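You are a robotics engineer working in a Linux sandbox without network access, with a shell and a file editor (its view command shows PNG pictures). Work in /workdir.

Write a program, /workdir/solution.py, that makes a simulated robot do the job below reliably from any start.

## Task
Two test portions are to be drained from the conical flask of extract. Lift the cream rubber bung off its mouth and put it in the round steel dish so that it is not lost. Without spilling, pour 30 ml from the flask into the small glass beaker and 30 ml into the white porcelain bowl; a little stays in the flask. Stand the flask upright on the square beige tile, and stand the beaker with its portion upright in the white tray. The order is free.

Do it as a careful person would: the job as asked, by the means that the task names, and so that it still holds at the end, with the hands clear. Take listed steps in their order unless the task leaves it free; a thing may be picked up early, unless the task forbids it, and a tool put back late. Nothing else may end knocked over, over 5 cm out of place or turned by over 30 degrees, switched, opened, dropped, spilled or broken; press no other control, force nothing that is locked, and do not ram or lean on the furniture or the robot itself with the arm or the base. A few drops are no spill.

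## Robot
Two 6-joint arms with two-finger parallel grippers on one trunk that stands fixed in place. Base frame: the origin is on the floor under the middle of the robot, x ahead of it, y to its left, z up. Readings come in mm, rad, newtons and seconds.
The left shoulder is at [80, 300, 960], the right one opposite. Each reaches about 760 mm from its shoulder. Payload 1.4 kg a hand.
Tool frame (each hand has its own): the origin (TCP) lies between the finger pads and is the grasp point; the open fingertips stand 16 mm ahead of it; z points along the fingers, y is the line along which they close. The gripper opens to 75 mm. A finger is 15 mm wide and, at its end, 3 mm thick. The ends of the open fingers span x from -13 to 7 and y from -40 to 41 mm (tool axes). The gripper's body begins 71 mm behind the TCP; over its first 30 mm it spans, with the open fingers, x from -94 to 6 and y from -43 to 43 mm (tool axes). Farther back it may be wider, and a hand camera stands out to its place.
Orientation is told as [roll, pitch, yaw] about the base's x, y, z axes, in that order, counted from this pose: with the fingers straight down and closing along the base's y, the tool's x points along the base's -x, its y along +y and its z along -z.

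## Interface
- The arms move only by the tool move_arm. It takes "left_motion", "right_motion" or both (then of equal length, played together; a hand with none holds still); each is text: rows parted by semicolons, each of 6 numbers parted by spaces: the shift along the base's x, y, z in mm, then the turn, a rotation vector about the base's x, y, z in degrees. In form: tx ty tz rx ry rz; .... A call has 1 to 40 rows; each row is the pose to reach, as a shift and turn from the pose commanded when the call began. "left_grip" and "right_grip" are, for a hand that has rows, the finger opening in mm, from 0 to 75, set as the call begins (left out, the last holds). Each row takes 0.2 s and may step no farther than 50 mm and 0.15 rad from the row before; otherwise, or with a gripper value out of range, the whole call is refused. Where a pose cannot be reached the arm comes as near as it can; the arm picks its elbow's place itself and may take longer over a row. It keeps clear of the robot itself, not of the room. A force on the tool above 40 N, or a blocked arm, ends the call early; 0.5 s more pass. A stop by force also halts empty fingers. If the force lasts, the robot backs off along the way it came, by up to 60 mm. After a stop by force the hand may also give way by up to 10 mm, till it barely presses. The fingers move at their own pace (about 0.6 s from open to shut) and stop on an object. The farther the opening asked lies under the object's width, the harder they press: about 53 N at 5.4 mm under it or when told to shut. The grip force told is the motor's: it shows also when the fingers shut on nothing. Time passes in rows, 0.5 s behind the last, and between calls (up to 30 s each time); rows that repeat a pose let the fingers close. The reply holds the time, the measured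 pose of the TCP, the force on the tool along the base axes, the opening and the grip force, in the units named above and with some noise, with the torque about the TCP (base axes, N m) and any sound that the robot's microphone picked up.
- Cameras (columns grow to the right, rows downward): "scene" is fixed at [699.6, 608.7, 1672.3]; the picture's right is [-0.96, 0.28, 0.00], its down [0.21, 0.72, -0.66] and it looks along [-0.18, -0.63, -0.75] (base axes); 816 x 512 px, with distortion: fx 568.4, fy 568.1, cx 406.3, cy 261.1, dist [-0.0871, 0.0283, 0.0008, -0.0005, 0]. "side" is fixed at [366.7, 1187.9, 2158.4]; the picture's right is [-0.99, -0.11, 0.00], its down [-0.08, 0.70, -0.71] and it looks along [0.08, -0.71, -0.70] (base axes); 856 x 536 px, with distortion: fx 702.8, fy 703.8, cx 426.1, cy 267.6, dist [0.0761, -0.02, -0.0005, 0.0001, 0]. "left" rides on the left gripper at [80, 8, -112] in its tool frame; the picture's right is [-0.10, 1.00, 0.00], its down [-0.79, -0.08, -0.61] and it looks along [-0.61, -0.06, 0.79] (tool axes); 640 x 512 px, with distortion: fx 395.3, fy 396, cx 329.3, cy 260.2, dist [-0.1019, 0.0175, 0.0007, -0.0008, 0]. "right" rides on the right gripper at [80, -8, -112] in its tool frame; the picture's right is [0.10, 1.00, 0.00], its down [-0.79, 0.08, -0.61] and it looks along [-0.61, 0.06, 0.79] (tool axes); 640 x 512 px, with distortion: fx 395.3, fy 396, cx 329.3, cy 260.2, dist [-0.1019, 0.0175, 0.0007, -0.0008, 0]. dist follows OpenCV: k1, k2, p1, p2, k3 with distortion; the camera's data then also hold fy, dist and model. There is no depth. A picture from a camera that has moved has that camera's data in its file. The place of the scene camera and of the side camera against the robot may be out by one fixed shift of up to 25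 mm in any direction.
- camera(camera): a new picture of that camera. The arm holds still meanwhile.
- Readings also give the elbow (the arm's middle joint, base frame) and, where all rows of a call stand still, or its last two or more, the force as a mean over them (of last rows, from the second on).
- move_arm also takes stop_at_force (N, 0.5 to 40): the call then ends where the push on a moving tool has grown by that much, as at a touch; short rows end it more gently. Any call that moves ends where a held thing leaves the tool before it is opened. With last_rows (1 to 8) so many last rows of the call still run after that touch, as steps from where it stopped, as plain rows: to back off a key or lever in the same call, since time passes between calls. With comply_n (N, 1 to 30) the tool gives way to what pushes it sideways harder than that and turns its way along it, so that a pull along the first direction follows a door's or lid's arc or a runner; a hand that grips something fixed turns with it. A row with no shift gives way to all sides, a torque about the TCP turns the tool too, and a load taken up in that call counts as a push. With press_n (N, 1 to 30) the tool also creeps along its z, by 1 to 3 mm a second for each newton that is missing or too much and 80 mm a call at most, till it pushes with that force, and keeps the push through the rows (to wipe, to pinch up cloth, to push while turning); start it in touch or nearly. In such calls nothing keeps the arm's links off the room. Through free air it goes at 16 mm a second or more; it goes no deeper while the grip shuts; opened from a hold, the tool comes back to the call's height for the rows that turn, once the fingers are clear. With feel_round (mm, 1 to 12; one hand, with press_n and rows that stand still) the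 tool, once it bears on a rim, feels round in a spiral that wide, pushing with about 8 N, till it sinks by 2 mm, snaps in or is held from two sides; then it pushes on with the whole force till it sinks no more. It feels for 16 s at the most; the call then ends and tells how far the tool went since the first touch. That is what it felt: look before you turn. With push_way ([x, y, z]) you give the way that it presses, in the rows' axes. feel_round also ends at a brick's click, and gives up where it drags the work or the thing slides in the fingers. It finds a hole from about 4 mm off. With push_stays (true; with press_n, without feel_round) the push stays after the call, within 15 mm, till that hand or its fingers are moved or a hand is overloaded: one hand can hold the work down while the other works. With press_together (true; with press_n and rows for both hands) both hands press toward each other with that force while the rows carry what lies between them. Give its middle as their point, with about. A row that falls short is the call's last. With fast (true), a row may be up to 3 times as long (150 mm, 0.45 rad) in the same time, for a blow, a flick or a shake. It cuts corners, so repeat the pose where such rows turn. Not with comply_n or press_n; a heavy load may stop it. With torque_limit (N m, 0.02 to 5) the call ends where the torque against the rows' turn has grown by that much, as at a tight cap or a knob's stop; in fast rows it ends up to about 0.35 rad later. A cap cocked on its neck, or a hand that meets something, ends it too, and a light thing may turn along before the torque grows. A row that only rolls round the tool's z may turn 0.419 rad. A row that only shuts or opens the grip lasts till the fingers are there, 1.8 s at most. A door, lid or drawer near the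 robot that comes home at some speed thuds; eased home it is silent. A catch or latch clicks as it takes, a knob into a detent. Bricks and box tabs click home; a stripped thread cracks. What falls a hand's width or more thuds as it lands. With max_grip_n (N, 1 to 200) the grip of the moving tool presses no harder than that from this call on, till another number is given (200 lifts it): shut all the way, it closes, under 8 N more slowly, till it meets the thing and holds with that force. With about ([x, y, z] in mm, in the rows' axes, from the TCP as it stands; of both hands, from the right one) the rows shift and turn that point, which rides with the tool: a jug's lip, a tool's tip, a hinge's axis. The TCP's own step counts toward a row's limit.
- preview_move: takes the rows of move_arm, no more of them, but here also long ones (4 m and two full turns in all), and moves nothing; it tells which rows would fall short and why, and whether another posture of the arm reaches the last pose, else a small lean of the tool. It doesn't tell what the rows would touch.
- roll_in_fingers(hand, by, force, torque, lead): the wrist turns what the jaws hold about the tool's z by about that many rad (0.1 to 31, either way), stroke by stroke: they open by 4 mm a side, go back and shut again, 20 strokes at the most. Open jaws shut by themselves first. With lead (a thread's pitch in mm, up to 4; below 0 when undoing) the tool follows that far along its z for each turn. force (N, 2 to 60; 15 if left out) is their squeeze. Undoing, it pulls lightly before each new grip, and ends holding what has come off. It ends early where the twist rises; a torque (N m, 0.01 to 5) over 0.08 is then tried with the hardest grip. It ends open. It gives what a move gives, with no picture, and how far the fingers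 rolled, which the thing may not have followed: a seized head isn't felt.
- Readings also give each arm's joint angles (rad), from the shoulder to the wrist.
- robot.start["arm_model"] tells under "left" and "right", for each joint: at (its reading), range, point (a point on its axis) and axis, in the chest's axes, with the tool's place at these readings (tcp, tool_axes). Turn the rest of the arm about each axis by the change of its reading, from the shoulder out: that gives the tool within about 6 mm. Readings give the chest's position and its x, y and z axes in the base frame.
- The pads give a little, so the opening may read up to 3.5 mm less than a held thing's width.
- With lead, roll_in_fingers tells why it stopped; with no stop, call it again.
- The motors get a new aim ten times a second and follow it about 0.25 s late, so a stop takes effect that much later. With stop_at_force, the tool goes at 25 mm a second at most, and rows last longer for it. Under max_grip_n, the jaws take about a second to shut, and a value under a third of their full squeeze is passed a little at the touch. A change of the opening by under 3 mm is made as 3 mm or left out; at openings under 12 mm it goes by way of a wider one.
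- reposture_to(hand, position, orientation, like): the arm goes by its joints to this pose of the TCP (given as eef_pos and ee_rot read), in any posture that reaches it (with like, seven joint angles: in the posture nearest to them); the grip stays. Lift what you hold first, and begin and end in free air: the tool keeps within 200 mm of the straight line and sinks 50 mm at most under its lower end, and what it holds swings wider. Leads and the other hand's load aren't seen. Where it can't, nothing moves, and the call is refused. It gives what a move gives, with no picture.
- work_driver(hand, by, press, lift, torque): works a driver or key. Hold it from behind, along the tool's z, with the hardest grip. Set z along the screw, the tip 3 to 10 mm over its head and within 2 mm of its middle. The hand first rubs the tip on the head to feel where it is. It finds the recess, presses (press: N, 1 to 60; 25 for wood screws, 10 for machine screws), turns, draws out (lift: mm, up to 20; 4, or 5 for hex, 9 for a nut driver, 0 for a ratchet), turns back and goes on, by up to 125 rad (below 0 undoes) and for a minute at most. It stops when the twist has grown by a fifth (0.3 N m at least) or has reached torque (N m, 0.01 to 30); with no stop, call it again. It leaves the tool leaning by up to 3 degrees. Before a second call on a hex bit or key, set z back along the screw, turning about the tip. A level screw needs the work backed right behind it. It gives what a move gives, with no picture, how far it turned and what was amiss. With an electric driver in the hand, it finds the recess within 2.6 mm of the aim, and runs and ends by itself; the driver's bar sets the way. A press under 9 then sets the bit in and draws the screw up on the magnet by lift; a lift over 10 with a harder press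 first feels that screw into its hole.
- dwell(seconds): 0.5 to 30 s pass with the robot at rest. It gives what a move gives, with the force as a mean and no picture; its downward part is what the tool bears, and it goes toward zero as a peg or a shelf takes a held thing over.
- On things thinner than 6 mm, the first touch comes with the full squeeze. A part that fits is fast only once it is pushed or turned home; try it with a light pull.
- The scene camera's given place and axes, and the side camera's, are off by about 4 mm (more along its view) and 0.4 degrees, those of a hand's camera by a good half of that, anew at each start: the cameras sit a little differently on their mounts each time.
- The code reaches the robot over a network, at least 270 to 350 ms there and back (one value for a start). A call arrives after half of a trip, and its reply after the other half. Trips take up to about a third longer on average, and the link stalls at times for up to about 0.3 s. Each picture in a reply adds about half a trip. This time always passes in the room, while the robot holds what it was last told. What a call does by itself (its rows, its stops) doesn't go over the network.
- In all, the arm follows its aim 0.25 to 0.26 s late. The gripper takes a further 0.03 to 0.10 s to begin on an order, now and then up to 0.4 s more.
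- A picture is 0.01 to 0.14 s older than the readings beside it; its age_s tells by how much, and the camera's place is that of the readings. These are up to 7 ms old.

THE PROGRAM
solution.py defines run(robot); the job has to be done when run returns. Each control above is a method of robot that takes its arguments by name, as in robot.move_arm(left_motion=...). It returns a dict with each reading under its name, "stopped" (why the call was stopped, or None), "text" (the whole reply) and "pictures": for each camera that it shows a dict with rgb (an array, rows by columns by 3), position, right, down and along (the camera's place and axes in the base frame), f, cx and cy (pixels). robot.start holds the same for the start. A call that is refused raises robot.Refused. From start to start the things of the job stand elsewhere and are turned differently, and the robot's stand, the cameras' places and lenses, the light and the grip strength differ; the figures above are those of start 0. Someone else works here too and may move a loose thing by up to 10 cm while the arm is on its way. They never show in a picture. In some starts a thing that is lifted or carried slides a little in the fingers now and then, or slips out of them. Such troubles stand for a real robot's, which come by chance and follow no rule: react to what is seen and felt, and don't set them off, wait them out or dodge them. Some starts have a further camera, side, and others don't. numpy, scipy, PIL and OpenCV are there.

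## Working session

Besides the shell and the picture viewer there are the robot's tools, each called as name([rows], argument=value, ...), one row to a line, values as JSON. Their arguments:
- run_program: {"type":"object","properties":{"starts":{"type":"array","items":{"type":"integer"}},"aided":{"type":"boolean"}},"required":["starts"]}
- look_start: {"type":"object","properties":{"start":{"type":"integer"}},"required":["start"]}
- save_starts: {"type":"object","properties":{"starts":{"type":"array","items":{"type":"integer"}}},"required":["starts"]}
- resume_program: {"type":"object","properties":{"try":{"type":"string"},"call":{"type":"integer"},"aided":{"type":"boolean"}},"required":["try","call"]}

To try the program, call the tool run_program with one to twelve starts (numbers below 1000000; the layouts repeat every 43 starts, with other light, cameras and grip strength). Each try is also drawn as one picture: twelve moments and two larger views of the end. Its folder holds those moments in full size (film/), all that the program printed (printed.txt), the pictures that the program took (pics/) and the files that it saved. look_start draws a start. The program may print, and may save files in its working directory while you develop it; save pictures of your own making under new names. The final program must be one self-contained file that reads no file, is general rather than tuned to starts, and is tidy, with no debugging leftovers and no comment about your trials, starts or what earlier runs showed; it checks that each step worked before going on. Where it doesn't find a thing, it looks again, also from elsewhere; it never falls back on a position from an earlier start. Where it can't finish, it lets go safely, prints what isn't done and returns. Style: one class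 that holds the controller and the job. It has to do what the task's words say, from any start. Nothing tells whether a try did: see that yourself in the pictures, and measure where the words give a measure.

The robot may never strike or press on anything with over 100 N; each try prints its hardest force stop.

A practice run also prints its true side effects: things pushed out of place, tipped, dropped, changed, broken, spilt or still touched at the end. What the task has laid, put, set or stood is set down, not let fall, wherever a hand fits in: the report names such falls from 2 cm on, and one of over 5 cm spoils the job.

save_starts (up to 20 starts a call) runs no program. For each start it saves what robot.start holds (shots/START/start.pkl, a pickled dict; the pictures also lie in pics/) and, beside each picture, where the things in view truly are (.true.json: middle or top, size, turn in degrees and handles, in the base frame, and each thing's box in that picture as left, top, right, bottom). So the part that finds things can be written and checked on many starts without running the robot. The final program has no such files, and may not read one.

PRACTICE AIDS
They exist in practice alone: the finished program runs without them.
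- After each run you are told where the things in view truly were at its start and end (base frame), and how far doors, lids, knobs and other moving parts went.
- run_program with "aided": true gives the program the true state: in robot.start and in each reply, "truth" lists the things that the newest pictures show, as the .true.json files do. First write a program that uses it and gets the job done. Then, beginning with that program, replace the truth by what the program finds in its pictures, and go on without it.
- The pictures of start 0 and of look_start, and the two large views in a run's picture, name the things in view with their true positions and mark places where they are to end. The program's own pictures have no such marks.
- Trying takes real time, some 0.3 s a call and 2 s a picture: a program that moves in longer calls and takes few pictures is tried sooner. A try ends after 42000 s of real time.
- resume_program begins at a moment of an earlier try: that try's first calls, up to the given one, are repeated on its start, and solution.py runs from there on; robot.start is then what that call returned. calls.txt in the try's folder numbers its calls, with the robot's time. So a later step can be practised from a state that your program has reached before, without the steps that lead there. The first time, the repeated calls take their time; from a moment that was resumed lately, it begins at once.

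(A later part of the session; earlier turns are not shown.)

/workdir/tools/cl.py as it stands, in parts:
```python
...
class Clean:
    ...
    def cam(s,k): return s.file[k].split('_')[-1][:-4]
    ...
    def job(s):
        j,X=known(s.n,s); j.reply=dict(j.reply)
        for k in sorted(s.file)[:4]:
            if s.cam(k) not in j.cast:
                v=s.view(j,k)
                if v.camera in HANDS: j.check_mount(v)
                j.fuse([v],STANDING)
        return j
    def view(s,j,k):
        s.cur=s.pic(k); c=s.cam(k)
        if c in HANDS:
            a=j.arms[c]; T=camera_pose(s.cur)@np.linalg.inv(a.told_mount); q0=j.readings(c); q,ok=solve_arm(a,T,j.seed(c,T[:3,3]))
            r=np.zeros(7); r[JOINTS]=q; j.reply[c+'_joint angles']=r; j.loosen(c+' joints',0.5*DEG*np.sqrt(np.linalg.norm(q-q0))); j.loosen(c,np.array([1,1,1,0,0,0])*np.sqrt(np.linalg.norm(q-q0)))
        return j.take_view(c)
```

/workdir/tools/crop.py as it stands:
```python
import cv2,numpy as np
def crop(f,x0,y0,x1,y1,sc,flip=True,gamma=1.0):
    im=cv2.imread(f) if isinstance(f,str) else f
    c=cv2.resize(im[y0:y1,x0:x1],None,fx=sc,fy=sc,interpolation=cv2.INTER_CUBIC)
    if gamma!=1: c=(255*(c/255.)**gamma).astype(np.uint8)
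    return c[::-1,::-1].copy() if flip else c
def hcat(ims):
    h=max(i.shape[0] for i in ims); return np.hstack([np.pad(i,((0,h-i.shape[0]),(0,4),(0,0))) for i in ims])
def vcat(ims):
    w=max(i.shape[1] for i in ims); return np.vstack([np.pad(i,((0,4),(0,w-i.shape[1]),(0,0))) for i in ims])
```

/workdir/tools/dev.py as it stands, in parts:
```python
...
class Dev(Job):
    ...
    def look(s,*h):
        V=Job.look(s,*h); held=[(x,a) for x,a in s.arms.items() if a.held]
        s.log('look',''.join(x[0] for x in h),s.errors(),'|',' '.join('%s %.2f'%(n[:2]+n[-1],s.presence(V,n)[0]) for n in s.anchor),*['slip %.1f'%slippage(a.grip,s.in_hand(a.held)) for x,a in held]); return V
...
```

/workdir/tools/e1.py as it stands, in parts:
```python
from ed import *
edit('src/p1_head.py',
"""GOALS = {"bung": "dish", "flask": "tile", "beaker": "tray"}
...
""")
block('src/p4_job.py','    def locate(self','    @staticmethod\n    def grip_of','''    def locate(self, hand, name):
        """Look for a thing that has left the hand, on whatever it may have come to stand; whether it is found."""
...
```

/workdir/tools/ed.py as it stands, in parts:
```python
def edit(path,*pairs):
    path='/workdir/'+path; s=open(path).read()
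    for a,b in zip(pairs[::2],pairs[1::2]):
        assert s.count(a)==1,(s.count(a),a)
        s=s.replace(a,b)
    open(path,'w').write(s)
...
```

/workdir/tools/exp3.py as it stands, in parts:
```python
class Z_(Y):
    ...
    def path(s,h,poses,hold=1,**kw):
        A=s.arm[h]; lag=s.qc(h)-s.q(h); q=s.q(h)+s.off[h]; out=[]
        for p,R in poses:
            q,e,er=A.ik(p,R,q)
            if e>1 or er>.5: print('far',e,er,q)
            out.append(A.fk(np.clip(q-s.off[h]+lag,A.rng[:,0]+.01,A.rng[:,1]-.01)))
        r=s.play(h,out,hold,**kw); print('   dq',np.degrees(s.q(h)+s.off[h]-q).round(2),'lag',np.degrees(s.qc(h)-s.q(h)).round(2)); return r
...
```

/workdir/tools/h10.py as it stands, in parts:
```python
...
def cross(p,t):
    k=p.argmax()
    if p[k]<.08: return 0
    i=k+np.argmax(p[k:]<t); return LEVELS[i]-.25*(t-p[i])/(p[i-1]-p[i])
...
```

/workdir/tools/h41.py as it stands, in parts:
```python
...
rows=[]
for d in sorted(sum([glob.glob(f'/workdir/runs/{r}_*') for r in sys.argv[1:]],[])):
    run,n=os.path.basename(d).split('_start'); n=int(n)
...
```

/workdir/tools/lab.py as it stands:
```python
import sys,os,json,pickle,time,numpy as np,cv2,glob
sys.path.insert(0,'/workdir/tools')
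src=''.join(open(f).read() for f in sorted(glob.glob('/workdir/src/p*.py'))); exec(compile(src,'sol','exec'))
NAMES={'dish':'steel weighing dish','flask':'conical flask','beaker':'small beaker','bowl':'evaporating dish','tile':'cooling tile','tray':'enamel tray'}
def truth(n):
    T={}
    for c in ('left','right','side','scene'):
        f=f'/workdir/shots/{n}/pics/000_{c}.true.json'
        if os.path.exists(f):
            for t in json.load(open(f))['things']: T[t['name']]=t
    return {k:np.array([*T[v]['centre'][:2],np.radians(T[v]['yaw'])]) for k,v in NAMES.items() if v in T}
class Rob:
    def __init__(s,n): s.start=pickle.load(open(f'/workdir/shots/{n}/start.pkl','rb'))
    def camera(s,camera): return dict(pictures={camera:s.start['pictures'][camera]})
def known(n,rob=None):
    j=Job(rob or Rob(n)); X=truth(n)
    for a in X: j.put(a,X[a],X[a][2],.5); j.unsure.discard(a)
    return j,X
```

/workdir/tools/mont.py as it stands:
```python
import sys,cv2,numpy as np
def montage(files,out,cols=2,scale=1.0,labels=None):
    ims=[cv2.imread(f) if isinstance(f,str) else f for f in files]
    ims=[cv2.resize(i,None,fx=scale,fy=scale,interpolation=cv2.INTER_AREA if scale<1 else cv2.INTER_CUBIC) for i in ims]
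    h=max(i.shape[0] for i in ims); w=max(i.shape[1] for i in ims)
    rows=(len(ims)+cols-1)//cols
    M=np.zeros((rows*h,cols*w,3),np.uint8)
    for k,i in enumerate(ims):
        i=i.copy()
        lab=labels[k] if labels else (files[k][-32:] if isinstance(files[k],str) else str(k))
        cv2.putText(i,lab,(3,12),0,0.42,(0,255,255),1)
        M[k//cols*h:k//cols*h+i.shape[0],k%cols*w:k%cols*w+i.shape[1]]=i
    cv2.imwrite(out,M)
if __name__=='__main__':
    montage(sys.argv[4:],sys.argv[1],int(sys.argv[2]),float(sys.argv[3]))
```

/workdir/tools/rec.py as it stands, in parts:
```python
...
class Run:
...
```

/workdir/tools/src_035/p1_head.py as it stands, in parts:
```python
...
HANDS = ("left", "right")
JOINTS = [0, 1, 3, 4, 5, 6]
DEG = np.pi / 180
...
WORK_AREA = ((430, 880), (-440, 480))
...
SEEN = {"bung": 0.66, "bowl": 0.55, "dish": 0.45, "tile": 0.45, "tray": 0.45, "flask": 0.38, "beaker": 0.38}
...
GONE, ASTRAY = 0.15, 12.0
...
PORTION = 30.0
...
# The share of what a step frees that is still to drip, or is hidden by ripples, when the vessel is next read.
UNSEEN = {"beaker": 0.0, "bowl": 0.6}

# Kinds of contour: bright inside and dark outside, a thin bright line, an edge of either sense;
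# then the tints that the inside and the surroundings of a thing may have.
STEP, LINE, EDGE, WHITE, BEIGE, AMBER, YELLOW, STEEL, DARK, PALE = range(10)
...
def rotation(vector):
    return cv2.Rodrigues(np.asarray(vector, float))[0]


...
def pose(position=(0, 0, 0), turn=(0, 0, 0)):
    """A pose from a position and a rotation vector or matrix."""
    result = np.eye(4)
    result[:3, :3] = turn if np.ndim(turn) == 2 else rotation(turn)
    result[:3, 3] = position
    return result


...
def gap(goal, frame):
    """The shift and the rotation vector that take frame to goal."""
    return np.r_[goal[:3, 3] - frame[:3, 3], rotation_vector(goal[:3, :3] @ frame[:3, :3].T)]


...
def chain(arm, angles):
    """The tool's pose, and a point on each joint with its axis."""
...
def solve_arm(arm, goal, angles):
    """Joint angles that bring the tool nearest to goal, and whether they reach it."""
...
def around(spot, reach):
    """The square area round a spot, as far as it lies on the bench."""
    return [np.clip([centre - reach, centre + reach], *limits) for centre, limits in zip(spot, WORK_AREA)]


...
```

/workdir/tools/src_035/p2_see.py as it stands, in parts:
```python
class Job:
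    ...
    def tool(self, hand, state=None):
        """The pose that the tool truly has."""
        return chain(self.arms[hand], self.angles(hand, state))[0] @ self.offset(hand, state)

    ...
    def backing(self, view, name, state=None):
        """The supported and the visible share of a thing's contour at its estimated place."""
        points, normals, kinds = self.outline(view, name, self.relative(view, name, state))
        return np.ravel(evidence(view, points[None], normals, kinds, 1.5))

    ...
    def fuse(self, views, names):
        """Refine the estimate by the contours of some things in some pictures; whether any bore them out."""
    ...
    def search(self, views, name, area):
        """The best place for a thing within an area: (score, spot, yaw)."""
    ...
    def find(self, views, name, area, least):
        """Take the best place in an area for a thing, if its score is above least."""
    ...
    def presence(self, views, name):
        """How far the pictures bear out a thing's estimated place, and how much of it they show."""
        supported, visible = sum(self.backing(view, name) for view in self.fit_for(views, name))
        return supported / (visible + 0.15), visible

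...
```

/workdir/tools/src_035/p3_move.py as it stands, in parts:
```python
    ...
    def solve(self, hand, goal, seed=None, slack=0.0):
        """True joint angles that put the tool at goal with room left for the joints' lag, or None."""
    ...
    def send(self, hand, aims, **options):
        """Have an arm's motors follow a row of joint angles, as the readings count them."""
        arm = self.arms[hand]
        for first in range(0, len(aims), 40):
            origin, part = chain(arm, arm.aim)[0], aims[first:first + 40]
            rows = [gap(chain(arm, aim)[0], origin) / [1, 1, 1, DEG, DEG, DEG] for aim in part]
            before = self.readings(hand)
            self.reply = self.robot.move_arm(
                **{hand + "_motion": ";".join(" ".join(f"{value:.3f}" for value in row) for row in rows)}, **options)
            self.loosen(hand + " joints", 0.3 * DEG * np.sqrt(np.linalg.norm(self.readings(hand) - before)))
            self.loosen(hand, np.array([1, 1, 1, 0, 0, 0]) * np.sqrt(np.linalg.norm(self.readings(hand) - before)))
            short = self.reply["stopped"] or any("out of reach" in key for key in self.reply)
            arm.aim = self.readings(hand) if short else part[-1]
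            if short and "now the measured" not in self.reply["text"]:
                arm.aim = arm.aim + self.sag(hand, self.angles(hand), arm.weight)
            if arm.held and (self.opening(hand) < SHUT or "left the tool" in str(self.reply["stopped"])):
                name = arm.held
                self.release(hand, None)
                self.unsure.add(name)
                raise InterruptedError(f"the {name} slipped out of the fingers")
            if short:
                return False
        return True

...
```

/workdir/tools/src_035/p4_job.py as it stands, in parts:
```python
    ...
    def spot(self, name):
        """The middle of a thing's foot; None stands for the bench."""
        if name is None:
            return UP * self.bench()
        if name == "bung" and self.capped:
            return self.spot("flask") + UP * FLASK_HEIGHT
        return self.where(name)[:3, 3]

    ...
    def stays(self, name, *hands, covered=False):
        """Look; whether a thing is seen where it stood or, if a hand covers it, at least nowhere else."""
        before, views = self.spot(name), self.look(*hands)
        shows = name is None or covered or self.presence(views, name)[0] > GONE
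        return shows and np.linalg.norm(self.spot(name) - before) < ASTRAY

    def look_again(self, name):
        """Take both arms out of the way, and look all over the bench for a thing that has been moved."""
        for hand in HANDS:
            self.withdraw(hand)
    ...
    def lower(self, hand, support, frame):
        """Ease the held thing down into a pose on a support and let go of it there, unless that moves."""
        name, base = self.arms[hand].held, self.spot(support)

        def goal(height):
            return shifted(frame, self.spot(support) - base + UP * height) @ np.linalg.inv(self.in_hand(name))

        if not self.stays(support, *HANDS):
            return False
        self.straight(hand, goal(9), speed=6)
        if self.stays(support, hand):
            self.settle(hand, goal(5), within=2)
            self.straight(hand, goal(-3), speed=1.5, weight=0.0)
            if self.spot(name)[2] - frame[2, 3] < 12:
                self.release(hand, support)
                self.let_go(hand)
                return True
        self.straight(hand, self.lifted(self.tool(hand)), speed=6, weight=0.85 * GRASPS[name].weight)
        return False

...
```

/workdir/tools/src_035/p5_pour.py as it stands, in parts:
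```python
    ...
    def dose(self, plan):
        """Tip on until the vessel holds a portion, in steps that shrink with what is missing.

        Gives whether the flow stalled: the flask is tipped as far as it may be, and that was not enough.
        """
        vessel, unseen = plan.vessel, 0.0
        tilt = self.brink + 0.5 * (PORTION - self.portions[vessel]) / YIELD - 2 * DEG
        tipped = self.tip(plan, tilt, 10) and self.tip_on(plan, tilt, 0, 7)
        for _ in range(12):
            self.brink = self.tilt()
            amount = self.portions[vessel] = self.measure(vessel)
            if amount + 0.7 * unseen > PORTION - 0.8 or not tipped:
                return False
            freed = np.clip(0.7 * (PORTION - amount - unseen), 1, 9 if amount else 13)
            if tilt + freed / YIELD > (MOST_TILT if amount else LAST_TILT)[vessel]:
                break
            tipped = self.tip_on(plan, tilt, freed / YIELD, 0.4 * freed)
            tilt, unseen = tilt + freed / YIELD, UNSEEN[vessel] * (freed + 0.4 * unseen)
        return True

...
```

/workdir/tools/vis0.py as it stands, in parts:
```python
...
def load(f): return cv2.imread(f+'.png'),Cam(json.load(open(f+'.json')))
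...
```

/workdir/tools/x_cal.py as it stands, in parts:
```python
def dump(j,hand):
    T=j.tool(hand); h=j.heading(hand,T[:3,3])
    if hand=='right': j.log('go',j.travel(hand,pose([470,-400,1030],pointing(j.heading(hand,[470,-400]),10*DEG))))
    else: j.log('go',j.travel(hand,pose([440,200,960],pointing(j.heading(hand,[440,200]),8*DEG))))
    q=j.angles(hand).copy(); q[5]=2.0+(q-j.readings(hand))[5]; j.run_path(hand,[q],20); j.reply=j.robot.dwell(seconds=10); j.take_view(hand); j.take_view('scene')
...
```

```bash
cd /workdir/tools && export OMP_NUM_THREADS=1 OPENBLAS_NUM_THREADS=1 && cat > h42.py <<'EOF'
from cl import *
import re
OUT=[]
for d in sorted(sum([glob.glob(f'/workdir/runs/{r}_*') for r in sys.argv[1:]],[])):
    run,n=os.path.basename(d).split('_start'); n=int(n)
    c=Clean(run,n); j=c.job(); j.capped=False; j.unsure.add('flask')
    looks=[]; s=''; k=0; calls=c.calls
    while k<len(calls):
        q=calls[k]; i=int(q[0])
        if q[3]=='camera' and c.cam(i)=='scene':
            g=[i]
            while i+1 in c.file and c.cam(i+1)!='scene': i+=1; g.append(i)
            cams=[c.cam(x) for x in g]; s+='B' if 'left' in cams and 'right' in cams else 'L' if 'left' in cams else 'R'; looks.append(g); k+=len(g)
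        else: s+={'move_arm':'.','dwell':'d','camera':'c'}[q[3]]; looks.append(None); k+=1
    def V(g):
        for k in g[2:]: c.view(j,k)
        vs=[c.view(j,k) for k in g]
        for v in vs: j.fuse([v],['tray','tile','bowl','dish'])
        return vs
    def rec(tag,vs,name):
        p,vis=j.presence(vs,name)
        if p<.55 and j.find(vs,name,WORK_AREA if name=='beaker' else around(j.spot(name),125),max(p+.25,.45)): tag+='*'
        for v in vs: j.fuse([v],[name])
        B={v.camera:j.backing(v,name) for v in vs}; OUT.append((run,n,tag,name,B))
    ev=[(m.start(),'low') for m in re.finditer(r'B\.[RL]\.\.',s)]+[(m.start(),'pour') for m in re.finditer(r'B\.B\.B\.B\.\.d',s)]
    np_=0
    for i,kind in sorted(ev):
        if kind=='low':
            hand='right' if s[i+2]=='R' else 'left'; vs=V(looks[i]); p=j.tool(hand)[:3,3]
            name=min(('dish','tile','tray'),key=lambda a:np.linalg.norm((j.spot(a)-p)[:2]))
            if np.linalg.norm((j.spot(name)-p)[:2])>75: continue
            rec('B',vs,name); v2=V(looks[i+2]); rec('H',v2,name)
        else:
            name='beaker' if np_==0 else 'bowl'; np_+=1
            for m in range(3): rec('P%d'%m,V(looks[i+2*m]),name)
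pickle.dump(OUT,open('/workdir/view/stays%s.pkl'%sys.argv[1],'wb'))
EOF
time (python h42.py 029 031 &  python h42.py 033 035; wait)
cat > h43.py <<'EOF'
import pickle,numpy as np
O=sum([pickle.load(open('/workdir/view/stays%s.pkl'%r,'rb')) for r in ('029','033')],[])
def P(B,drop=()): s,v=sum(b for c,b in B.items() if c not in drop); return s/(v+.15)
def M(B,drop=()): return max(b[0]/(b[1]+.15) for c,b in B.items() if c not in drop)
for key in sorted({(o[3],o[2].strip('*')) for o in O}):
    L=[o for o in O if (o[3],o[2].strip('*'))==key]
    f=lambda x:np.sort(x)[:5].round(2)
    print(key,len(L),'all',f([P(o[4]) for o in L]),'noside',f([P(o[4],['side']) for o in L]),'best single',f([M(o[4],['side']) for o in L]),[o[1] for o in sorted(L,key=lambda o:P(o[4],['side']))[:3]])
print([(o[1],o[2],o[3]) for o in O if '*' in o[2]])
EOF
python h43.py
```

```text
('beaker', 'P0') 10 all [0.68 0.7  0.71 0.72 0.73] noside [0.65 0.67 0.67 0.72 0.73] best single [0.65 0.77 0.8  0.8  0.81] [37299, 69133, 4645]
('beaker', 'P1') 10 all [0.45 0.59 0.67 0.72 0.73] noside [0.45 0.62 0.66 0.66 0.67] best single [0.46 0.62 0.74 0.75 0.76] [4645, 63843, 69133]
('beaker', 'P2') 10 all [0.44 0.52 0.55 0.55 0.6 ] noside [0.43 0.49 0.51 0.52 0.52] best single [0.65 0.74 0.74 0.78 0.79] [9412, 69133, 63843]
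('bowl', 'P0') 10 all [0.88 0.88 0.9  0.91 0.92] noside [0.81 0.87 0.87 0.88 0.89] best single [0.87 0.87 0.87 0.87 0.87] [69133, 59867, 9412]
('bowl', 'P1') 10 all [0.82 0.87 0.87 0.88 0.88] noside [0.8  0.81 0.87 0.87 0.87] best single [0.8  0.84 0.87 0.87 0.87] [68971, 69133, 14815]
('bowl', 'P2') 10 all [0.76 0.8  0.8  0.89 0.89] noside [0.75 0.78 0.8  0.88 0.89] best single [0.8  0.84 0.86 0.87 0.87] [68971, 63843, 4645]
('dish', 'B') 46 all [0.3  0.37 0.43 0.45 0.45] noside [0.33 0.39 0.41 0.41 0.46] best single [0.32 0.43 0.48 0.49 0.5 ] [43849, 24494, 69133]
('dish', 'H') 46 all [0.06 0.12 0.28 0.29 0.35] noside [0.07 0.11 0.21 0.24 0.29] best single [0.11 0.16 0.24 0.3  0.31] [43849, 24494, 71134]
('tile', 'B') 58 all [0.34 0.34 0.34 0.36 0.36] noside [0.42 0.42 0.45 0.45 0.45] best single [0.4  0.42 0.43 0.44 0.44] [24494, 20661, 20583]
('tile', 'H') 58 all [0.03 0.04 0.06 0.06 0.06] noside [0.09 0.09 0.14 0.15 0.27] best single [0.09 0.09 0.14 0.15 0.27] [37299, 68874, 66135]
('tray', 'B') 45 all [0.48 0.5  0.54 0.55 0.56] noside [0.42 0.47 0.48 0.49 0.49] best single [0.44 0.47 0.48 0.52 0.52] [10613, 3707, 38793]
('tray', 'H') 45 all [0.45 0.53 0.53 0.54 0.54] noside [0.27 0.38 0.42 0.45 0.46] best single [0.29 0.46 0.47 0.47 0.47] [10613, 80285, 88352]
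[(3501, 'B*', 'tray')]
real	2m38.136s
user	4m22.473s
sys	0m2.421s
```

```bash
cd /workdir/tools && cat fin.sh mk.sh ed.py; echo ---; cat x_job.py; echo ---; cat rec.py; echo ---; cat m12.py; ls ../src; tail -8 ../solution.py
```

```text
cd /workdir; (cat src/p*.py; printf '\n\ndef run(robot):\n    Job(robot).work()\n') > solution.py
cd /workdir; (cat src/p*.py tools/dev.py $1; echo "LIMIT=$2"; cat tools/dog.py) > solution.py
def edit(path,*pairs):
    path='/workdir/'+path; s=open(path).read()
    for a,b in zip(pairs[::2],pairs[1::2]):
        assert s.count(a)==1,(s.count(a),a)
        s=s.replace(a,b)
    open(path,'w').write(s)
def block(path,start,end,text):
    path='/workdir/'+path; s=open(path).read(); a=s.index(start); b=s.index(end,a) if end else len(s); open(path,'w').write(s[:a]+text+s[b:])
---
def script(j):
    n=layout(j.robot); j.log('layout',n)
    if n==30:
        def stand(hand,*a):
            del j.stand
            j.straight(hand,shifted(j.tool(hand),UP*25)); j.log('DROP'); j.grip(hand,60); j.grip(hand,0); j.grip(hand,75)
            j.release(hand,None); j.unsure.add('flask'); raise InterruptedError('dropped')
        j.stand=stand; j.survey(); j.unstop(); j.log(j.undone()); print(j.undone()); return
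    if n==1:
        j.survey(); j.pick('right','bung'); g=j.in_hand('bung'); p=j.route('right',j.over_dish(g,j.plan_stow('right',g),65)); j.run_path('right',p[:int(len(p)*0.55)])
        try: j.log('DROP'); j.grip('right',50); j.grip('right',0)
        except InterruptedError: pass
        j.grip('right',75); j.capped=True; del j.anchor['bung']; j.unsure.discard('bung'); j.support['bung']=None; j.withdraw('right')
        j.unstop(); j.log(j.undone()); print(j.undone()); return
    j.work()
---
from lab import *
from mont import montage
from crop import *
class Run:
    def __init__(s,name):
        s.dir='/workdir/runs/'+name; R=pickle.load(open(s.dir+'/rec.pkl','rb')); s.snaps=R['snaps']; s.calls=R['calls']
        s.files=sorted(glob.glob(s.dir+'/pics/*.png'),key=lambda f:int(os.path.basename(f).split('_')[0]))
        s.files=[f for f in s.files if not os.path.basename(f).startswith('000_')]
    def find(s,tag,cam=None): return [i for i,x in enumerate(s.snaps) if x['tag'].startswith(tag) and cam in (None,x['camera'])]
    def file(s,i): return s.files[s.snaps[i]['k']-1]
    def job(s,i):
        import copy
        x=s.snaps[i]; j=Job.__new__(Job); j.__dict__.update(copy.deepcopy(x['job'])); j.reply=x['reply']; j.random=np.random.default_rng(0); s.at=i; j.robot=s; return j
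    def camera(s,camera):
        i=s.at
        while s.snaps[i]['camera']!=camera: i+=1
        d=dict(s.calls[s.snaps[i]['call']-1][2]['pictures'][camera]); d['rgb']=cv2.imread(s.file(i))[...,::-1]; s.at=i; return dict(pictures={camera:d})
    def view(s,i):
        j=s.job(i); return j,j.take_view(s.snaps[i]['camera'])
---
from mock import *
import io,contextlib
for arg in sys.argv[1:]:
    n,mode=arg.split(','); n=int(n); r=Mock(n); out=[]
    class J(blind(Job,n)):
        off=0; done=False
        def sag(s,h,q,w):
            if sys._getframe(1).f_code.co_name=='rep' and s.arms[h].held=='flask' and s.flag: w=1.8-.013*sum(getattr(s,'got',{}).values())
            return Job.sag(s,h,q,w)
        flag=False
        def pour(s,v):
            s.flag=True
            try: return Job.pour(s,v)
            finally: s.flag=False
        def pick(s,*a): s.off=0; out.append('PICK '+a[1]); return Job.pick(s,*a)
        def measure(s,v):
            if mode==v and not s.done and s.tilt()>1: s.off=13; s.done=True
            if mode=='late' and not s.done and s.portions[v]>15: s.off=13; s.done=True
            s.out=min(max(getattr(s,'out',0),(s.tilt()/DEG-s.off-89)*5),55 if mode=='dry' else 68); s.got=getattr(s,'got',{}); s.got[v]=s.out-sum(x for k,x in s.got.items() if k!=v)
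            m=apply(s.where('flask'),UP*138)-s.spot(v)
            out.append('%.1f:%.0fml(%.0f,%.0f)'%(s.tilt()/DEG,s.got[v],np.hypot(*m[:2]),m[2]-16.5-BULK[v][0][1]) if s.tilt()>1 else 'R%.0f'%s.got[v]); return s.got[v]*(s.got[v]>(14 if v=='beaker' else 2))
    f=io.StringIO()
    with contextlib.redirect_stdout(f): J(r).work()
    print(arg,*out,f.getvalue(),flush=True)
p1_head.py
p2_see.py
p3_move.py
p4_job.py
p5_pour.py
p6_work.py
            except (RuntimeError, self.robot.Refused) as trouble:
                print(f"given up: {trouble}")
        amounts = " and ".join(f"{amount:.0f} ml in the {vessel}" for vessel, amount in self.portions.items())
        print("not done: " + "; ".join(self.undone()) if self.undone() else f"done, with {amounts}")


def run(robot):
    Job(robot).work()
```

```bash
cd /workdir/tools && python - <<'EOF'
from ed import *
edit('src/p4_job.py',
'''        """Look; whether a thing is seen where it stood or, if a hand covers it, at least nowhere else."""
        before, views = self.spot(name), self.look(*hands)
        shows = name is None or covered or self.presence(views, name)[0] > GONE
''',
'''        """Look; whether a thing is seen where it stood or, if a hand covers it, at least nowhere else.

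        One picture that shows it plainly will do, since something may stand before the other cameras.
        """
        before, views = self.spot(name), self.look(*hands)
        shows = (name is None or covered or self.presence(views, name)[0] > GONE
                 or any(self.presence([view], name)[0] > SEEN[name] for view in views))
''',
'''        if self.stays(support, hand):
''','''        if self.stays(support, *HANDS, covered=True):
''')
edit('src/p5_pour.py','amount + 0.7 * unseen > PORTION - 0.8 or','amount + unseen > PORTION - ALLOWANCE[vessel] or')
edit('src/p1_head.py','''UNSEEN = {"beaker": 0.0, "bowl": 0.6}
''','''UNSEEN = {"beaker": 0.0, "bowl": 0.6}
# A pour ends this far short of the portion (ml); the bowl reads low in the shade of the hand.
ALLOWANCE = {"beaker": 0.8, "bowl": 1.8}
''')
EOF
cat dev.py dog.py; ls ../runs/*/rec.pkl | tail -20
```

```text
# ======================= development harness
import json,pickle,time,copy,traceback,os
NAMES={'dish':'steel weighing dish','flask':'conical flask','beaker':'small beaker','bowl':'evaporating dish','tile':'cooling tile','tray':'enamel tray','bung':'rubber bung'}
class Rec:
    def __init__(s,robot):
        s.r=robot; s.start=robot.start; s.Refused=getattr(robot,'Refused',Exception); s.calls=[]; s.npic=0; s.truth={}; s.t=0; s.note(s.start)
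        if len(s.start.get('pictures',{}))<3: s.start=pickle.load(open('/workdir/shots/0/start.pkl','rb'))
    def note(s,r):
        for t in r.get('truth') or []: s.truth[t['name']]=t
        s.t=r.get('t',s.t)
    def __getattr__(s,name):
        f=getattr(s.r,name)
        def g(**k):
            if len(s.calls)>1500: raise SystemExit('too many calls')
            r=f(**k); s.note(r); s.npic+=name=='camera'
            s.calls.append((name,k,{a:({c:{x:y for x,y in p.items() if x!='rgb'} for c,p in b.items()} if a=='pictures' else b) for a,b in r.items()},time.time())); return r
        return g
def layout(robot):
    T={t['name']:t for t in robot.start.get('truth') or []}
    for n in range(40):
        for t in json.load(open(f'/workdir/shots/{n}/pics/000_scene.true.json'))['things']:
            if t['name']=='conical flask' and 'conical flask' in T and np.linalg.norm(np.subtract(t['centre'],T[t['name']]['centre']))<2: return n
class Dev(Job):
    def __init__(s,robot):
        Job.__init__(s,robot); s.snaps=[]; s.logf=open('log.txt','w'); s.t0=time.time(); s.depth=0; s.tag=''
    def log(s,*a):
        print('%4d %6.1f #%d p%d'%(time.time()-s.t0,s.robot.t,len(s.robot.calls),s.robot.npic),' '*s.depth,*a,file=s.logf,flush=True)
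    def take_view(s,camera):
        v=Job.take_view(s,camera)
        s.snaps.append(dict(k=s.robot.npic,call=len(s.robot.calls),camera=camera,tag=s.tag,t=s.robot.t,truth=copy.deepcopy(s.robot.truth),
            job=copy.deepcopy({k:x for k,x in s.__dict__.items() if k not in('robot','snaps','logf','reply','random') and not callable(x)}),reply={k:x for k,x in s.reply.items() if k!='pictures'}))
        return v
    def errors(s):
        out=''
        for n in s.anchor:
            t=s.robot.truth.get(NAMES[n])
            if t:
                F=s.where(n); c=apply(F,UP*BULK[n][-1][1]/2); out+=' %s%s'%(n[:2]+n[-1],(c-t['centre']).round().astype(int).tolist())
                if s.holder(n): out+=' tilt %.1f/%s'%(np.degrees(np.arccos(F[2,2])),t.get('tilt'))
        return out.replace(', ',',')
    def look(s,*h):
        V=Job.look(s,*h); held=[(x,a) for x,a in s.arms.items() if a.held]
        s.log('look',''.join(x[0] for x in h),s.errors(),'|',' '.join('%s %.2f'%(n[:2]+n[-1],s.presence(V,n)[0]) for n in s.anchor),*['slip %.1f'%slippage(a.grip,s.in_hand(a.held)) for x,a in held]); return V
    def gauge(s,v):
        t=s.tilt()/DEG if s.holder('flask') else 0; s.tag='gauge %s %.1f'%(v,t); k=len(s.snaps)
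        try: r=super().gauge(v)
        finally: s.tag=''
        x=''; T=s.robot.truth.get(NAMES['flask']); V=s.robot.truth.get(NAMES[v])
        if T and V and t>60:
            F=s.where('flask'); d=F[:3,2]*[1,1,0]; d/=np.linalg.norm(d); m=np.subtract(T['centre'],V['centre'])+69*F[:3,2]; x='lip %d %d %d'%(m@d,np.cross(d,m)[2],m[2]-16.5-BULK[v][0][1]/2)
        s.log('GAUGE',v,'%.1f/%s'%(t,T and T.get('tilt')),'%.1f'%r,'est %.1f'%s.portions[v],'snap',k,x); return r
    def attempt(s,step):
        def g():
            try: step()
            except InterruptedError as e: s.log('TROUBLE',e); raise
        Job.attempt(g)
    def send(s,hand,aims,**o):
        r=Job.send(s,hand,aims,**o)
        if not r: s.log('SHORT',s.reply['stopped'],[k for k in s.reply if 'reach' in k])
        return r
    def save(s): pickle.dump(dict(snaps=s.snaps,calls=s.robot.calls),open('rec.pkl','wb'))
def traced(cls,names):
    for nm in names:
        def mk(nm,f):
            def g(s,*a,**k):
                s.depth+=1
                try: r=f(s,*a,**k)
                finally: s.depth-=1
                x=''
                if a and isinstance(a[0],str) and a[0] in HANDS:
                    T=s.tool(a[0]); x='%s dip %.0f w %.1f'%(T[:3,3].round().astype(int).tolist(),-np.degrees(np.arcsin(T[2,2])),s.opening(a[0]))
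                    if len(a)>1 and np.shape(a[1])==(4,4): e=gap(a[1],T); x+=' err %s %.1f'%(e[:3].round(1).tolist(),np.degrees(np.linalg.norm(e[3:])))
                if nm=='take_position' and r: x=str(r)[9:].replace('np.float64','').split('path')[0]
                s.log(nm,*[y for y in a if isinstance(y,str)],'->',round(float(r),1) if isinstance(r,(float,np.floating)) else r if isinstance(r,(bool,np.bool_,type(None))) else '.',x); return r
            return g
        if hasattr(cls,nm): setattr(cls,nm,mk(nm,getattr(cls,nm)))
traced(Dev,['travel','straight','settle','reach_for','grip','pick','stand','lower','set_down','locate','look_again','stow_bung','tip','arrange','shift_thing','survey','pour','take_position','carry'])
def main(robot):
    job=(WRAP(Dev) if 'WRAP' in globals() else Dev)(Rec(robot))
    try: script(job)
    except Exception: job.log(traceback.format_exc()); print(traceback.format_exc()[-600:])
    finally: job.log('end'); job.save()
def run(robot):
    import signal,threading,os,sys
    def boom(*a): raise RuntimeError('watchdog')
    try: signal.signal(signal.SIGALRM,boom); signal.alarm(LIMIT)
    except Exception as e: print('no alarm',e)
    t=threading.Timer(LIMIT+60,lambda:os._exit(1)); t.daemon=True; t.start()
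    try: main(robot)
    finally: t.cancel()
../runs/020_start116/rec.pkl
../runs/020_start142/rec.pkl
../runs/020_start154/rec.pkl
../runs/020_start197/rec.pkl
../runs/020_start87/rec.pkl
../runs/020_start98/rec.pkl
../runs/020_start99/rec.pkl
../runs/027_start0/rec.pkl
../runs/027_start10/rec.pkl
../runs/027_start14/rec.pkl
../runs/027_start20/rec.pkl
../runs/027_start22/rec.pkl
../runs/027_start28217/rec.pkl
../runs/027_start29/rec.pkl
../runs/027_start29086/rec.pkl
../runs/027_start3/rec.pkl
../runs/027_start34/rec.pkl
../runs/027_start37/rec.pkl
../runs/027_start42/rec.pkl
../runs/028_start0/rec.pkl
```

```bash
cd /workdir/tools && grep -h "settle" ../runs/02[07]_*/log.txt | awk '{for(i=1;i<=NF;i++) if($i=="->") print $(i+1)}' | sort -n | awk '{a[NR]=$1} END{print NR, a[int(NR*.25)],a[int(NR*.5)],a[int(NR*.75)],a[int(NR*.9)],a[int(NR*.97)],a[NR]}'; grep "settle" ../runs/02[07]_*/log.txt | awk '{for(i=1;i<=NF;i++) if($i=="->" && $(i+1)>3.3) print}' | cut -c9-170
```

```text
106 1.0 1.4 1.9 3.5 4.8 30.5
020_start154/log.txt: 316  151.9 #76 p49       settle left -> 4.6 [806, 109, 907] dip 2 w 74.5 err [-1.3, -2.8, -3.3] 1.0
020_start154/log.txt: 732  302.4 #162 p99     settle right -> 4.8 [698, -39, 892] dip 10 w 75.1 err [0.4, 1.4, 4.6] 0.4
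020_start154/log.txt:2495  544.5 #314 p201     settle left -> 13.5 [651, 275, 852] dip 40 w 52.9 err [-8.1, 0.4, -10.9] 2.4
020_start197/log.txt: 166   78.3 #44 p30       settle left -> 5.4 [704, 63, 844] dip 36 w 52.2 err [1.6, -3.1, 4.1] 0.9
020_start197/log.txt: 299  142.3 #75 p49       settle left -> 4.5 [801, 105, 900] dip 3 w 75.1 err [0.9, 1.1, 4.3] 0.5
020_start197/log.txt: 342  149.4 #88 p59       settle left -> 30.5 [792, 104, 929] dip 5 w 36.6 err [13.5, 2.2, -27.3] 0.9
020_start87/log.txt: 168   93.9 #55 p31     settle right -> 4.0 [695, -14, 941] dip 24 w 74.6 err [0.1, -0.2, 4.0] 0.1
020_start87/log.txt: 282  160.8 #102 p62     settle right -> 3.6 [498, -86, 816] dip 55 w 75.0 err [-3.0, -0.8, -1.9] 0.6
027_start0/log.txt:4907  324.1 #198 p127     settle right -> 3.4 [679, -254, 915] dip 27 w 37.7 err [-1.2, -1.6, -2.8] 0.3
027_start10/log.txt:  66   41.2 #25 p16     settle right -> 5.7 [716, -15, 940] dip 15 w 74.9 err [1.0, -0.2, 5.6] 0.6
027_start14/log.txt: 181  104.6 #67 p41     settle right -> 3.5 [689, 21, 895] dip 26 w 74.8 err [0.9, -0.3, 3.3] 0.3
027_start22/log.txt:  63   38.4 #25 p16     settle right -> 3.9 [662, 30, 941] dip 24 w 75.0 err [0.1, 1.1, 3.7] 0.4
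027_start3/log.txt:5714  309.1 #205 p135     settle right -> 3.6 [675, -165, 910] dip 16 w 37.0 err [1.4, -0.5, 3.3] 0.6
```

```bash
cd /workdir/tools && export OMP_NUM_THREADS=1 OPENBLAS_NUM_THREADS=1 && cat > h44.py <<'EOF'
from rec import *
import re
np.set_printoptions(suppress=True,linewidth=220,precision=2,floatmode='fixed',sign='+')
for d in sorted(glob.glob('/workdir/runs/02[07]_*')):
    R=None
    for l in open(d+'/log.txt'):
        m=re.search(r'#(\d+) p\d+ +settle (\w+) -> ([\d.]+) .* w (\d+)',l)
        if m and float(m[3])>float(sys.argv[1]) and int(m[4])>70:
            R=R or Run(os.path.basename(d)); k=int(m[1]); h=m[2]; print(os.path.basename(d),l.strip())
            a=k
            while R.calls[a-1][0]=='move_arm': a-=1
            sn=[x for x in R.snaps if x['call']==a][0]; arm=sn['job']['arms'][h]; aim=arm.aim.copy(); q=np.array(sn['reply'][h+'_joint angles'])[JOINTS]; q0=q.copy()
            print('    aim',((aim-q0)/DEG)[:4],'q',((q-q0)/DEG)[:4])
            for c in R.calls[a:k]:
                row=np.array(c[1][h+'_motion'].split(';')[-1].split(),float); T=chain(arm,aim)[0]; G=pose(T[:3,3]+row[:3],rotation(row[3:]*DEG)@T[:3,:3])
                aim,_=solve_arm(arm,G,aim)
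                for _ in range(3):
                    T,p,ax=chain(arm,aim); aim=aim+np.linalg.solve(np.vstack([np.cross(ax,T[:3,3]-p).T,ax.T]),gap(G,T))
                q=np.array(c[2][h+'_joint angles'])[JOINTS]; print('    aim',((aim-q0)/DEG)[:4],'q',((q-q0)/DEG)[:4],'lag',((aim-q)/DEG)[:4])
EOF
python h44.py 2.4
```

```text
020_start116 117   60.6 #29 p20       settle right -> 2.5 [751, -10, 900] dip 10 w 75.0 err [-0.5, 1.7, 1.8] 0.3
    aim [+0.36 +0.83 -0.62 +0.59] q [+0.00 +0.00 +0.00 +0.00]
    aim [+0.30 +1.15 -0.94 +0.71] q [+0.00 +0.46 -1.03 +0.63] lag [+0.30 +0.70 +0.09 +0.08]
    aim [+0.24 +0.62 +0.17 -0.28] q [+0.11 +0.46 +0.06 +0.00] lag [+0.13 +0.16 +0.12 -0.28]
    aim [-0.19 +0.07 -0.81 +0.17] q [-0.17 +0.40 -0.11 -0.11] lag [-0.02 -0.34 -0.70 +0.29]
020_start154 316  151.9 #76 p49       settle left -> 4.6 [806, 109, 907] dip 2 w 74.5 err [-1.3, -2.8, -3.3] 1.0
    aim [+0.20 +0.59 +0.07 -0.01] q [+0.00 +0.00 +0.00 +0.00]
    aim [-0.47 -2.49 +3.45 -2.04] q [-0.17 -1.43 +3.90 -1.78] lag [-0.30 -1.06 -0.45 -0.27]
    aim [-0.61 -2.89 +2.45 -1.51] q [-0.29 -2.41 +3.09 -1.60] lag [-0.32 -0.48 -0.65 +0.09]
    aim [-0.63 -1.22 +2.36 -1.77] q [-0.52 -2.12 +3.55 -2.81] lag [-0.11 +0.90 -1.20 +1.04]
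020_start154 732  302.4 #162 p99     settle right -> 4.8 [698, -39, 892] dip 10 w 75.1 err [0.4, 1.4, 4.6] 0.4
    aim [-0.20 +1.08 -0.85 +0.58] q [+0.00 +0.00 +0.00 +0.00]
    aim [+0.28 +1.21 -0.90 +0.77] q [+0.29 +0.40 -0.69 +1.03] lag [-0.01 +0.81 -0.22 -0.26]
    aim [-0.06 +0.13 +0.45 -0.21] q [+0.11 +0.40 -0.23 +0.23] lag [-0.17 -0.27 +0.68 -0.44]
    aim [-0.04 -0.51 +0.62 -0.25] q [+0.00 +0.40 +0.17 +0.11] lag [-0.04 -0.91 +0.44 -0.36]
020_start197 299  142.3 #75 p49       settle left -> 4.5 [801, 105, 900] dip 3 w 75.1 err [0.9, 1.1, 4.3] 0.5
    aim [+0.18 +1.46 -1.80 +1.16] q [+0.00 +0.00 +0.00 +0.00]
    aim [-0.51 +2.45 -4.12 +2.33] q [-0.29 +0.92 -0.69 +0.17] lag [-0.23 +1.54 -3.43 +2.16]
    aim [-0.56 +2.54 -5.16 +3.29] q [-0.52 +1.20 -2.69 +1.72] lag [-0.04 +1.34 -2.47 +1.57]
    aim [-0.15 +2.01 -4.16 +2.00] q [-0.23 +1.20 -2.18 +1.32] lag [+0.07 +0.81 -1.98 +0.68]
020_start87 81   42.3 #25 p16    settle right -> 2.9 [695, -15, 942] dip 24 w 75.0 err [0.5, 0.3, 2.8] 0.5
    aim [+0.25 +0.71 +0.01 +0.16] q [+0.00 +0.00 +0.00 +0.00]
    aim [+0.02 +0.37 +0.97 -0.66] q [+0.00 +0.00 +0.00 +0.00] lag [+0.02 +0.37 +0.97 -0.66]
    aim [-0.22 +0.03 +1.44 -0.91] q [-0.06 +0.00 +0.74 -0.34] lag [-0.16 +0.03 +0.70 -0.56]
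    aim [-0.22 -0.32 +0.39 -0.57] q [-0.17 +0.00 +0.74 -0.34] lag [-0.05 -0.32 -0.36 -0.23]
020_start87 168   93.9 #55 p31     settle right -> 4.0 [695, -14, 941] dip 24 w 74.6 err [0.1, -0.2, 4.0] 0.1
    aim [-0.14 +1.14 -1.12 +0.81] q [+0.00 +0.00 +0.00 +0.00]
    aim [+0.13 +1.52 -2.08 +1.24] q [+0.23 +0.97 -2.23 +1.09] lag [-0.10 +0.55 +0.15 +0.15]
    aim [-0.11 -0.25 -0.50 +0.05] q [+0.00 +0.97 -1.72 +0.80] lag [-0.11 -1.22 +1.22 -0.75]
    aim [+0.15 -0.80 +0.20 -0.29] q [+0.11 +0.52 -0.29 -0.40] lag [+0.04 -1.31 +0.48 +0.11]
020_start87 282  160.8 #102 p62     settle right -> 3.6 [498, -86, 816] dip 55 w 75.0 err [-3.0, -0.8, -1.9] 0.6
    aim [+0.14 +0.63 -0.09 +0.17] q [+0.00 +0.00 +0.00 +0.00]
    aim [-0.31 +0.23 +0.93 +1.02] q [-0.17 +0.00 +1.09 +0.52] lag [-0.14 +0.23 -0.16 +0.50]
    aim [-0.14 -0.18 -0.07 +1.11] q [-0.17 +0.00 +0.46 +1.20] lag [+0.04 -0.18 -0.53 -0.09]
    aim [+0.04 -0.57 -0.10 +0.22] q [-0.17 -0.11 +0.17 +0.23] lag [+0.21 -0.46 -0.27 -0.01]
027_start10 66   41.2 #25 p16     settle right -> 5.7 [716, -15, 940] dip 15 w 74.9 err [1.0, -0.2, 5.6] 0.6
    aim [-0.10 +0.88 -0.53 +0.39] q [+0.00 +0.00 +0.00 +0.00]
    aim [-0.29 +1.13 -0.58 +0.10] q [-0.06 +0.17 -0.40 +0.23] lag [-0.23 +0.96 -0.18 -0.13]
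    aim [-0.33 +1.20 +0.45 -0.48] q [-0.17 +0.57 -0.34 -0.17] lag [-0.16 +0.63 +0.79 -0.30]
    aim [-0.07 -0.09 +0.73 -0.08] q [-0.06 +0.52 +0.29 -0.17] lag [-0.01 -0.60 +0.45 +0.09]
027_start14 181  104.6 #67 p41     settle right -> 3.5 [689, 21, 895] dip 26 w 74.8 err [0.9, -0.3, 3.3] 0.3
    aim [+0.01 +0.85 -0.61 +0.45] q [+0.00 +0.00 +0.00 +0.00]
    aim [+0.35 +0.14 +0.88 -0.75] q [+0.23 -0.06 +0.80 -0.80] lag [+0.12 +0.20 +0.08 +0.05]
    aim [+0.09 -0.35 -0.00 -0.02] q [+0.11 -0.06 -0.11 +0.00] lag [-0.02 -0.29 +0.11 -0.02]
    aim [+0.30 -0.83 +0.99 -0.81] q [+0.23 -0.06 +0.80 -0.57] lag [+0.07 -0.77 +0.19 -0.24]
027_start14 311  159.5 #103 p62     settle right -> 2.7 [619, 48, 896] dip 26 w 75.0 err [0.5, 0.1, 2.6] 0.5
    aim [+0.10 +0.91 -0.87 +0.49] q [+0.00 +0.00 +0.00 +0.00]
    aim [+0.36 +1.33 -1.64 +0.82] q [+0.23 +0.69 -1.55 +0.86] lag [+0.13 +0.64 -0.09 -0.04]
    aim [+0.15 +0.29 -0.28 -0.07] q [+0.11 +0.63 -0.52 +0.06] lag [+0.03 -0.34 +0.23 -0.12]
    aim [+0.36 -0.22 -1.28 +0.73] q [+0.23 +0.69 -1.03 +0.80] lag [+0.13 -0.91 -0.25 -0.07]
027_start22 63   38.4 #25 p16     settle right -> 3.9 [662, 30, 941] dip 24 w 75.0 err [0.1, 1.1, 3.7] 0.4
    aim [-0.04 +0.78 -0.22 +0.18] q [+0.00 +0.00 +0.00 +0.00]
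    aim [+0.33 +0.87 +0.82 -0.63] q [+0.17 +0.40 +0.11 -0.34] lag [+0.16 +0.47 +0.71 -0.28]
    aim [+0.25 -0.34 +1.02 -0.16] q [+0.17 +0.29 +0.23 -0.23] lag [+0.07 -0.63 +0.79 +0.07]
    aim [+0.16 -0.55 +1.11 -0.14] q [+0.06 +0.29 +0.52 -0.23] lag [+0.10 -0.84 +0.59 +0.09]
027_start29086 62   39.5 #25 p16     settle right -> 2.7 [667, 29, 943] dip 24 w 75.0 err [0.5, 0.5, 2.6] 0.5
    aim [-0.06 +0.68 -0.21 +0.39] q [+0.00 +0.00 +0.00 +0.00]
    aim [-0.02 +0.59 +0.82 +0.29] q [+0.00 +0.06 +0.40 +0.29] lag [-0.02 +0.54 +0.42 +0.00]
    aim [+0.03 +0.27 +0.49 -0.43] q [+0.06 +0.06 +0.80 -0.52] lag [-0.03 +0.21 -0.31 +0.09]
    aim [-0.15 -0.07 -0.17 +0.37] q [-0.11 +0.06 +0.52 +0.00] lag [-0.03 -0.12 -0.69 +0.37]
```

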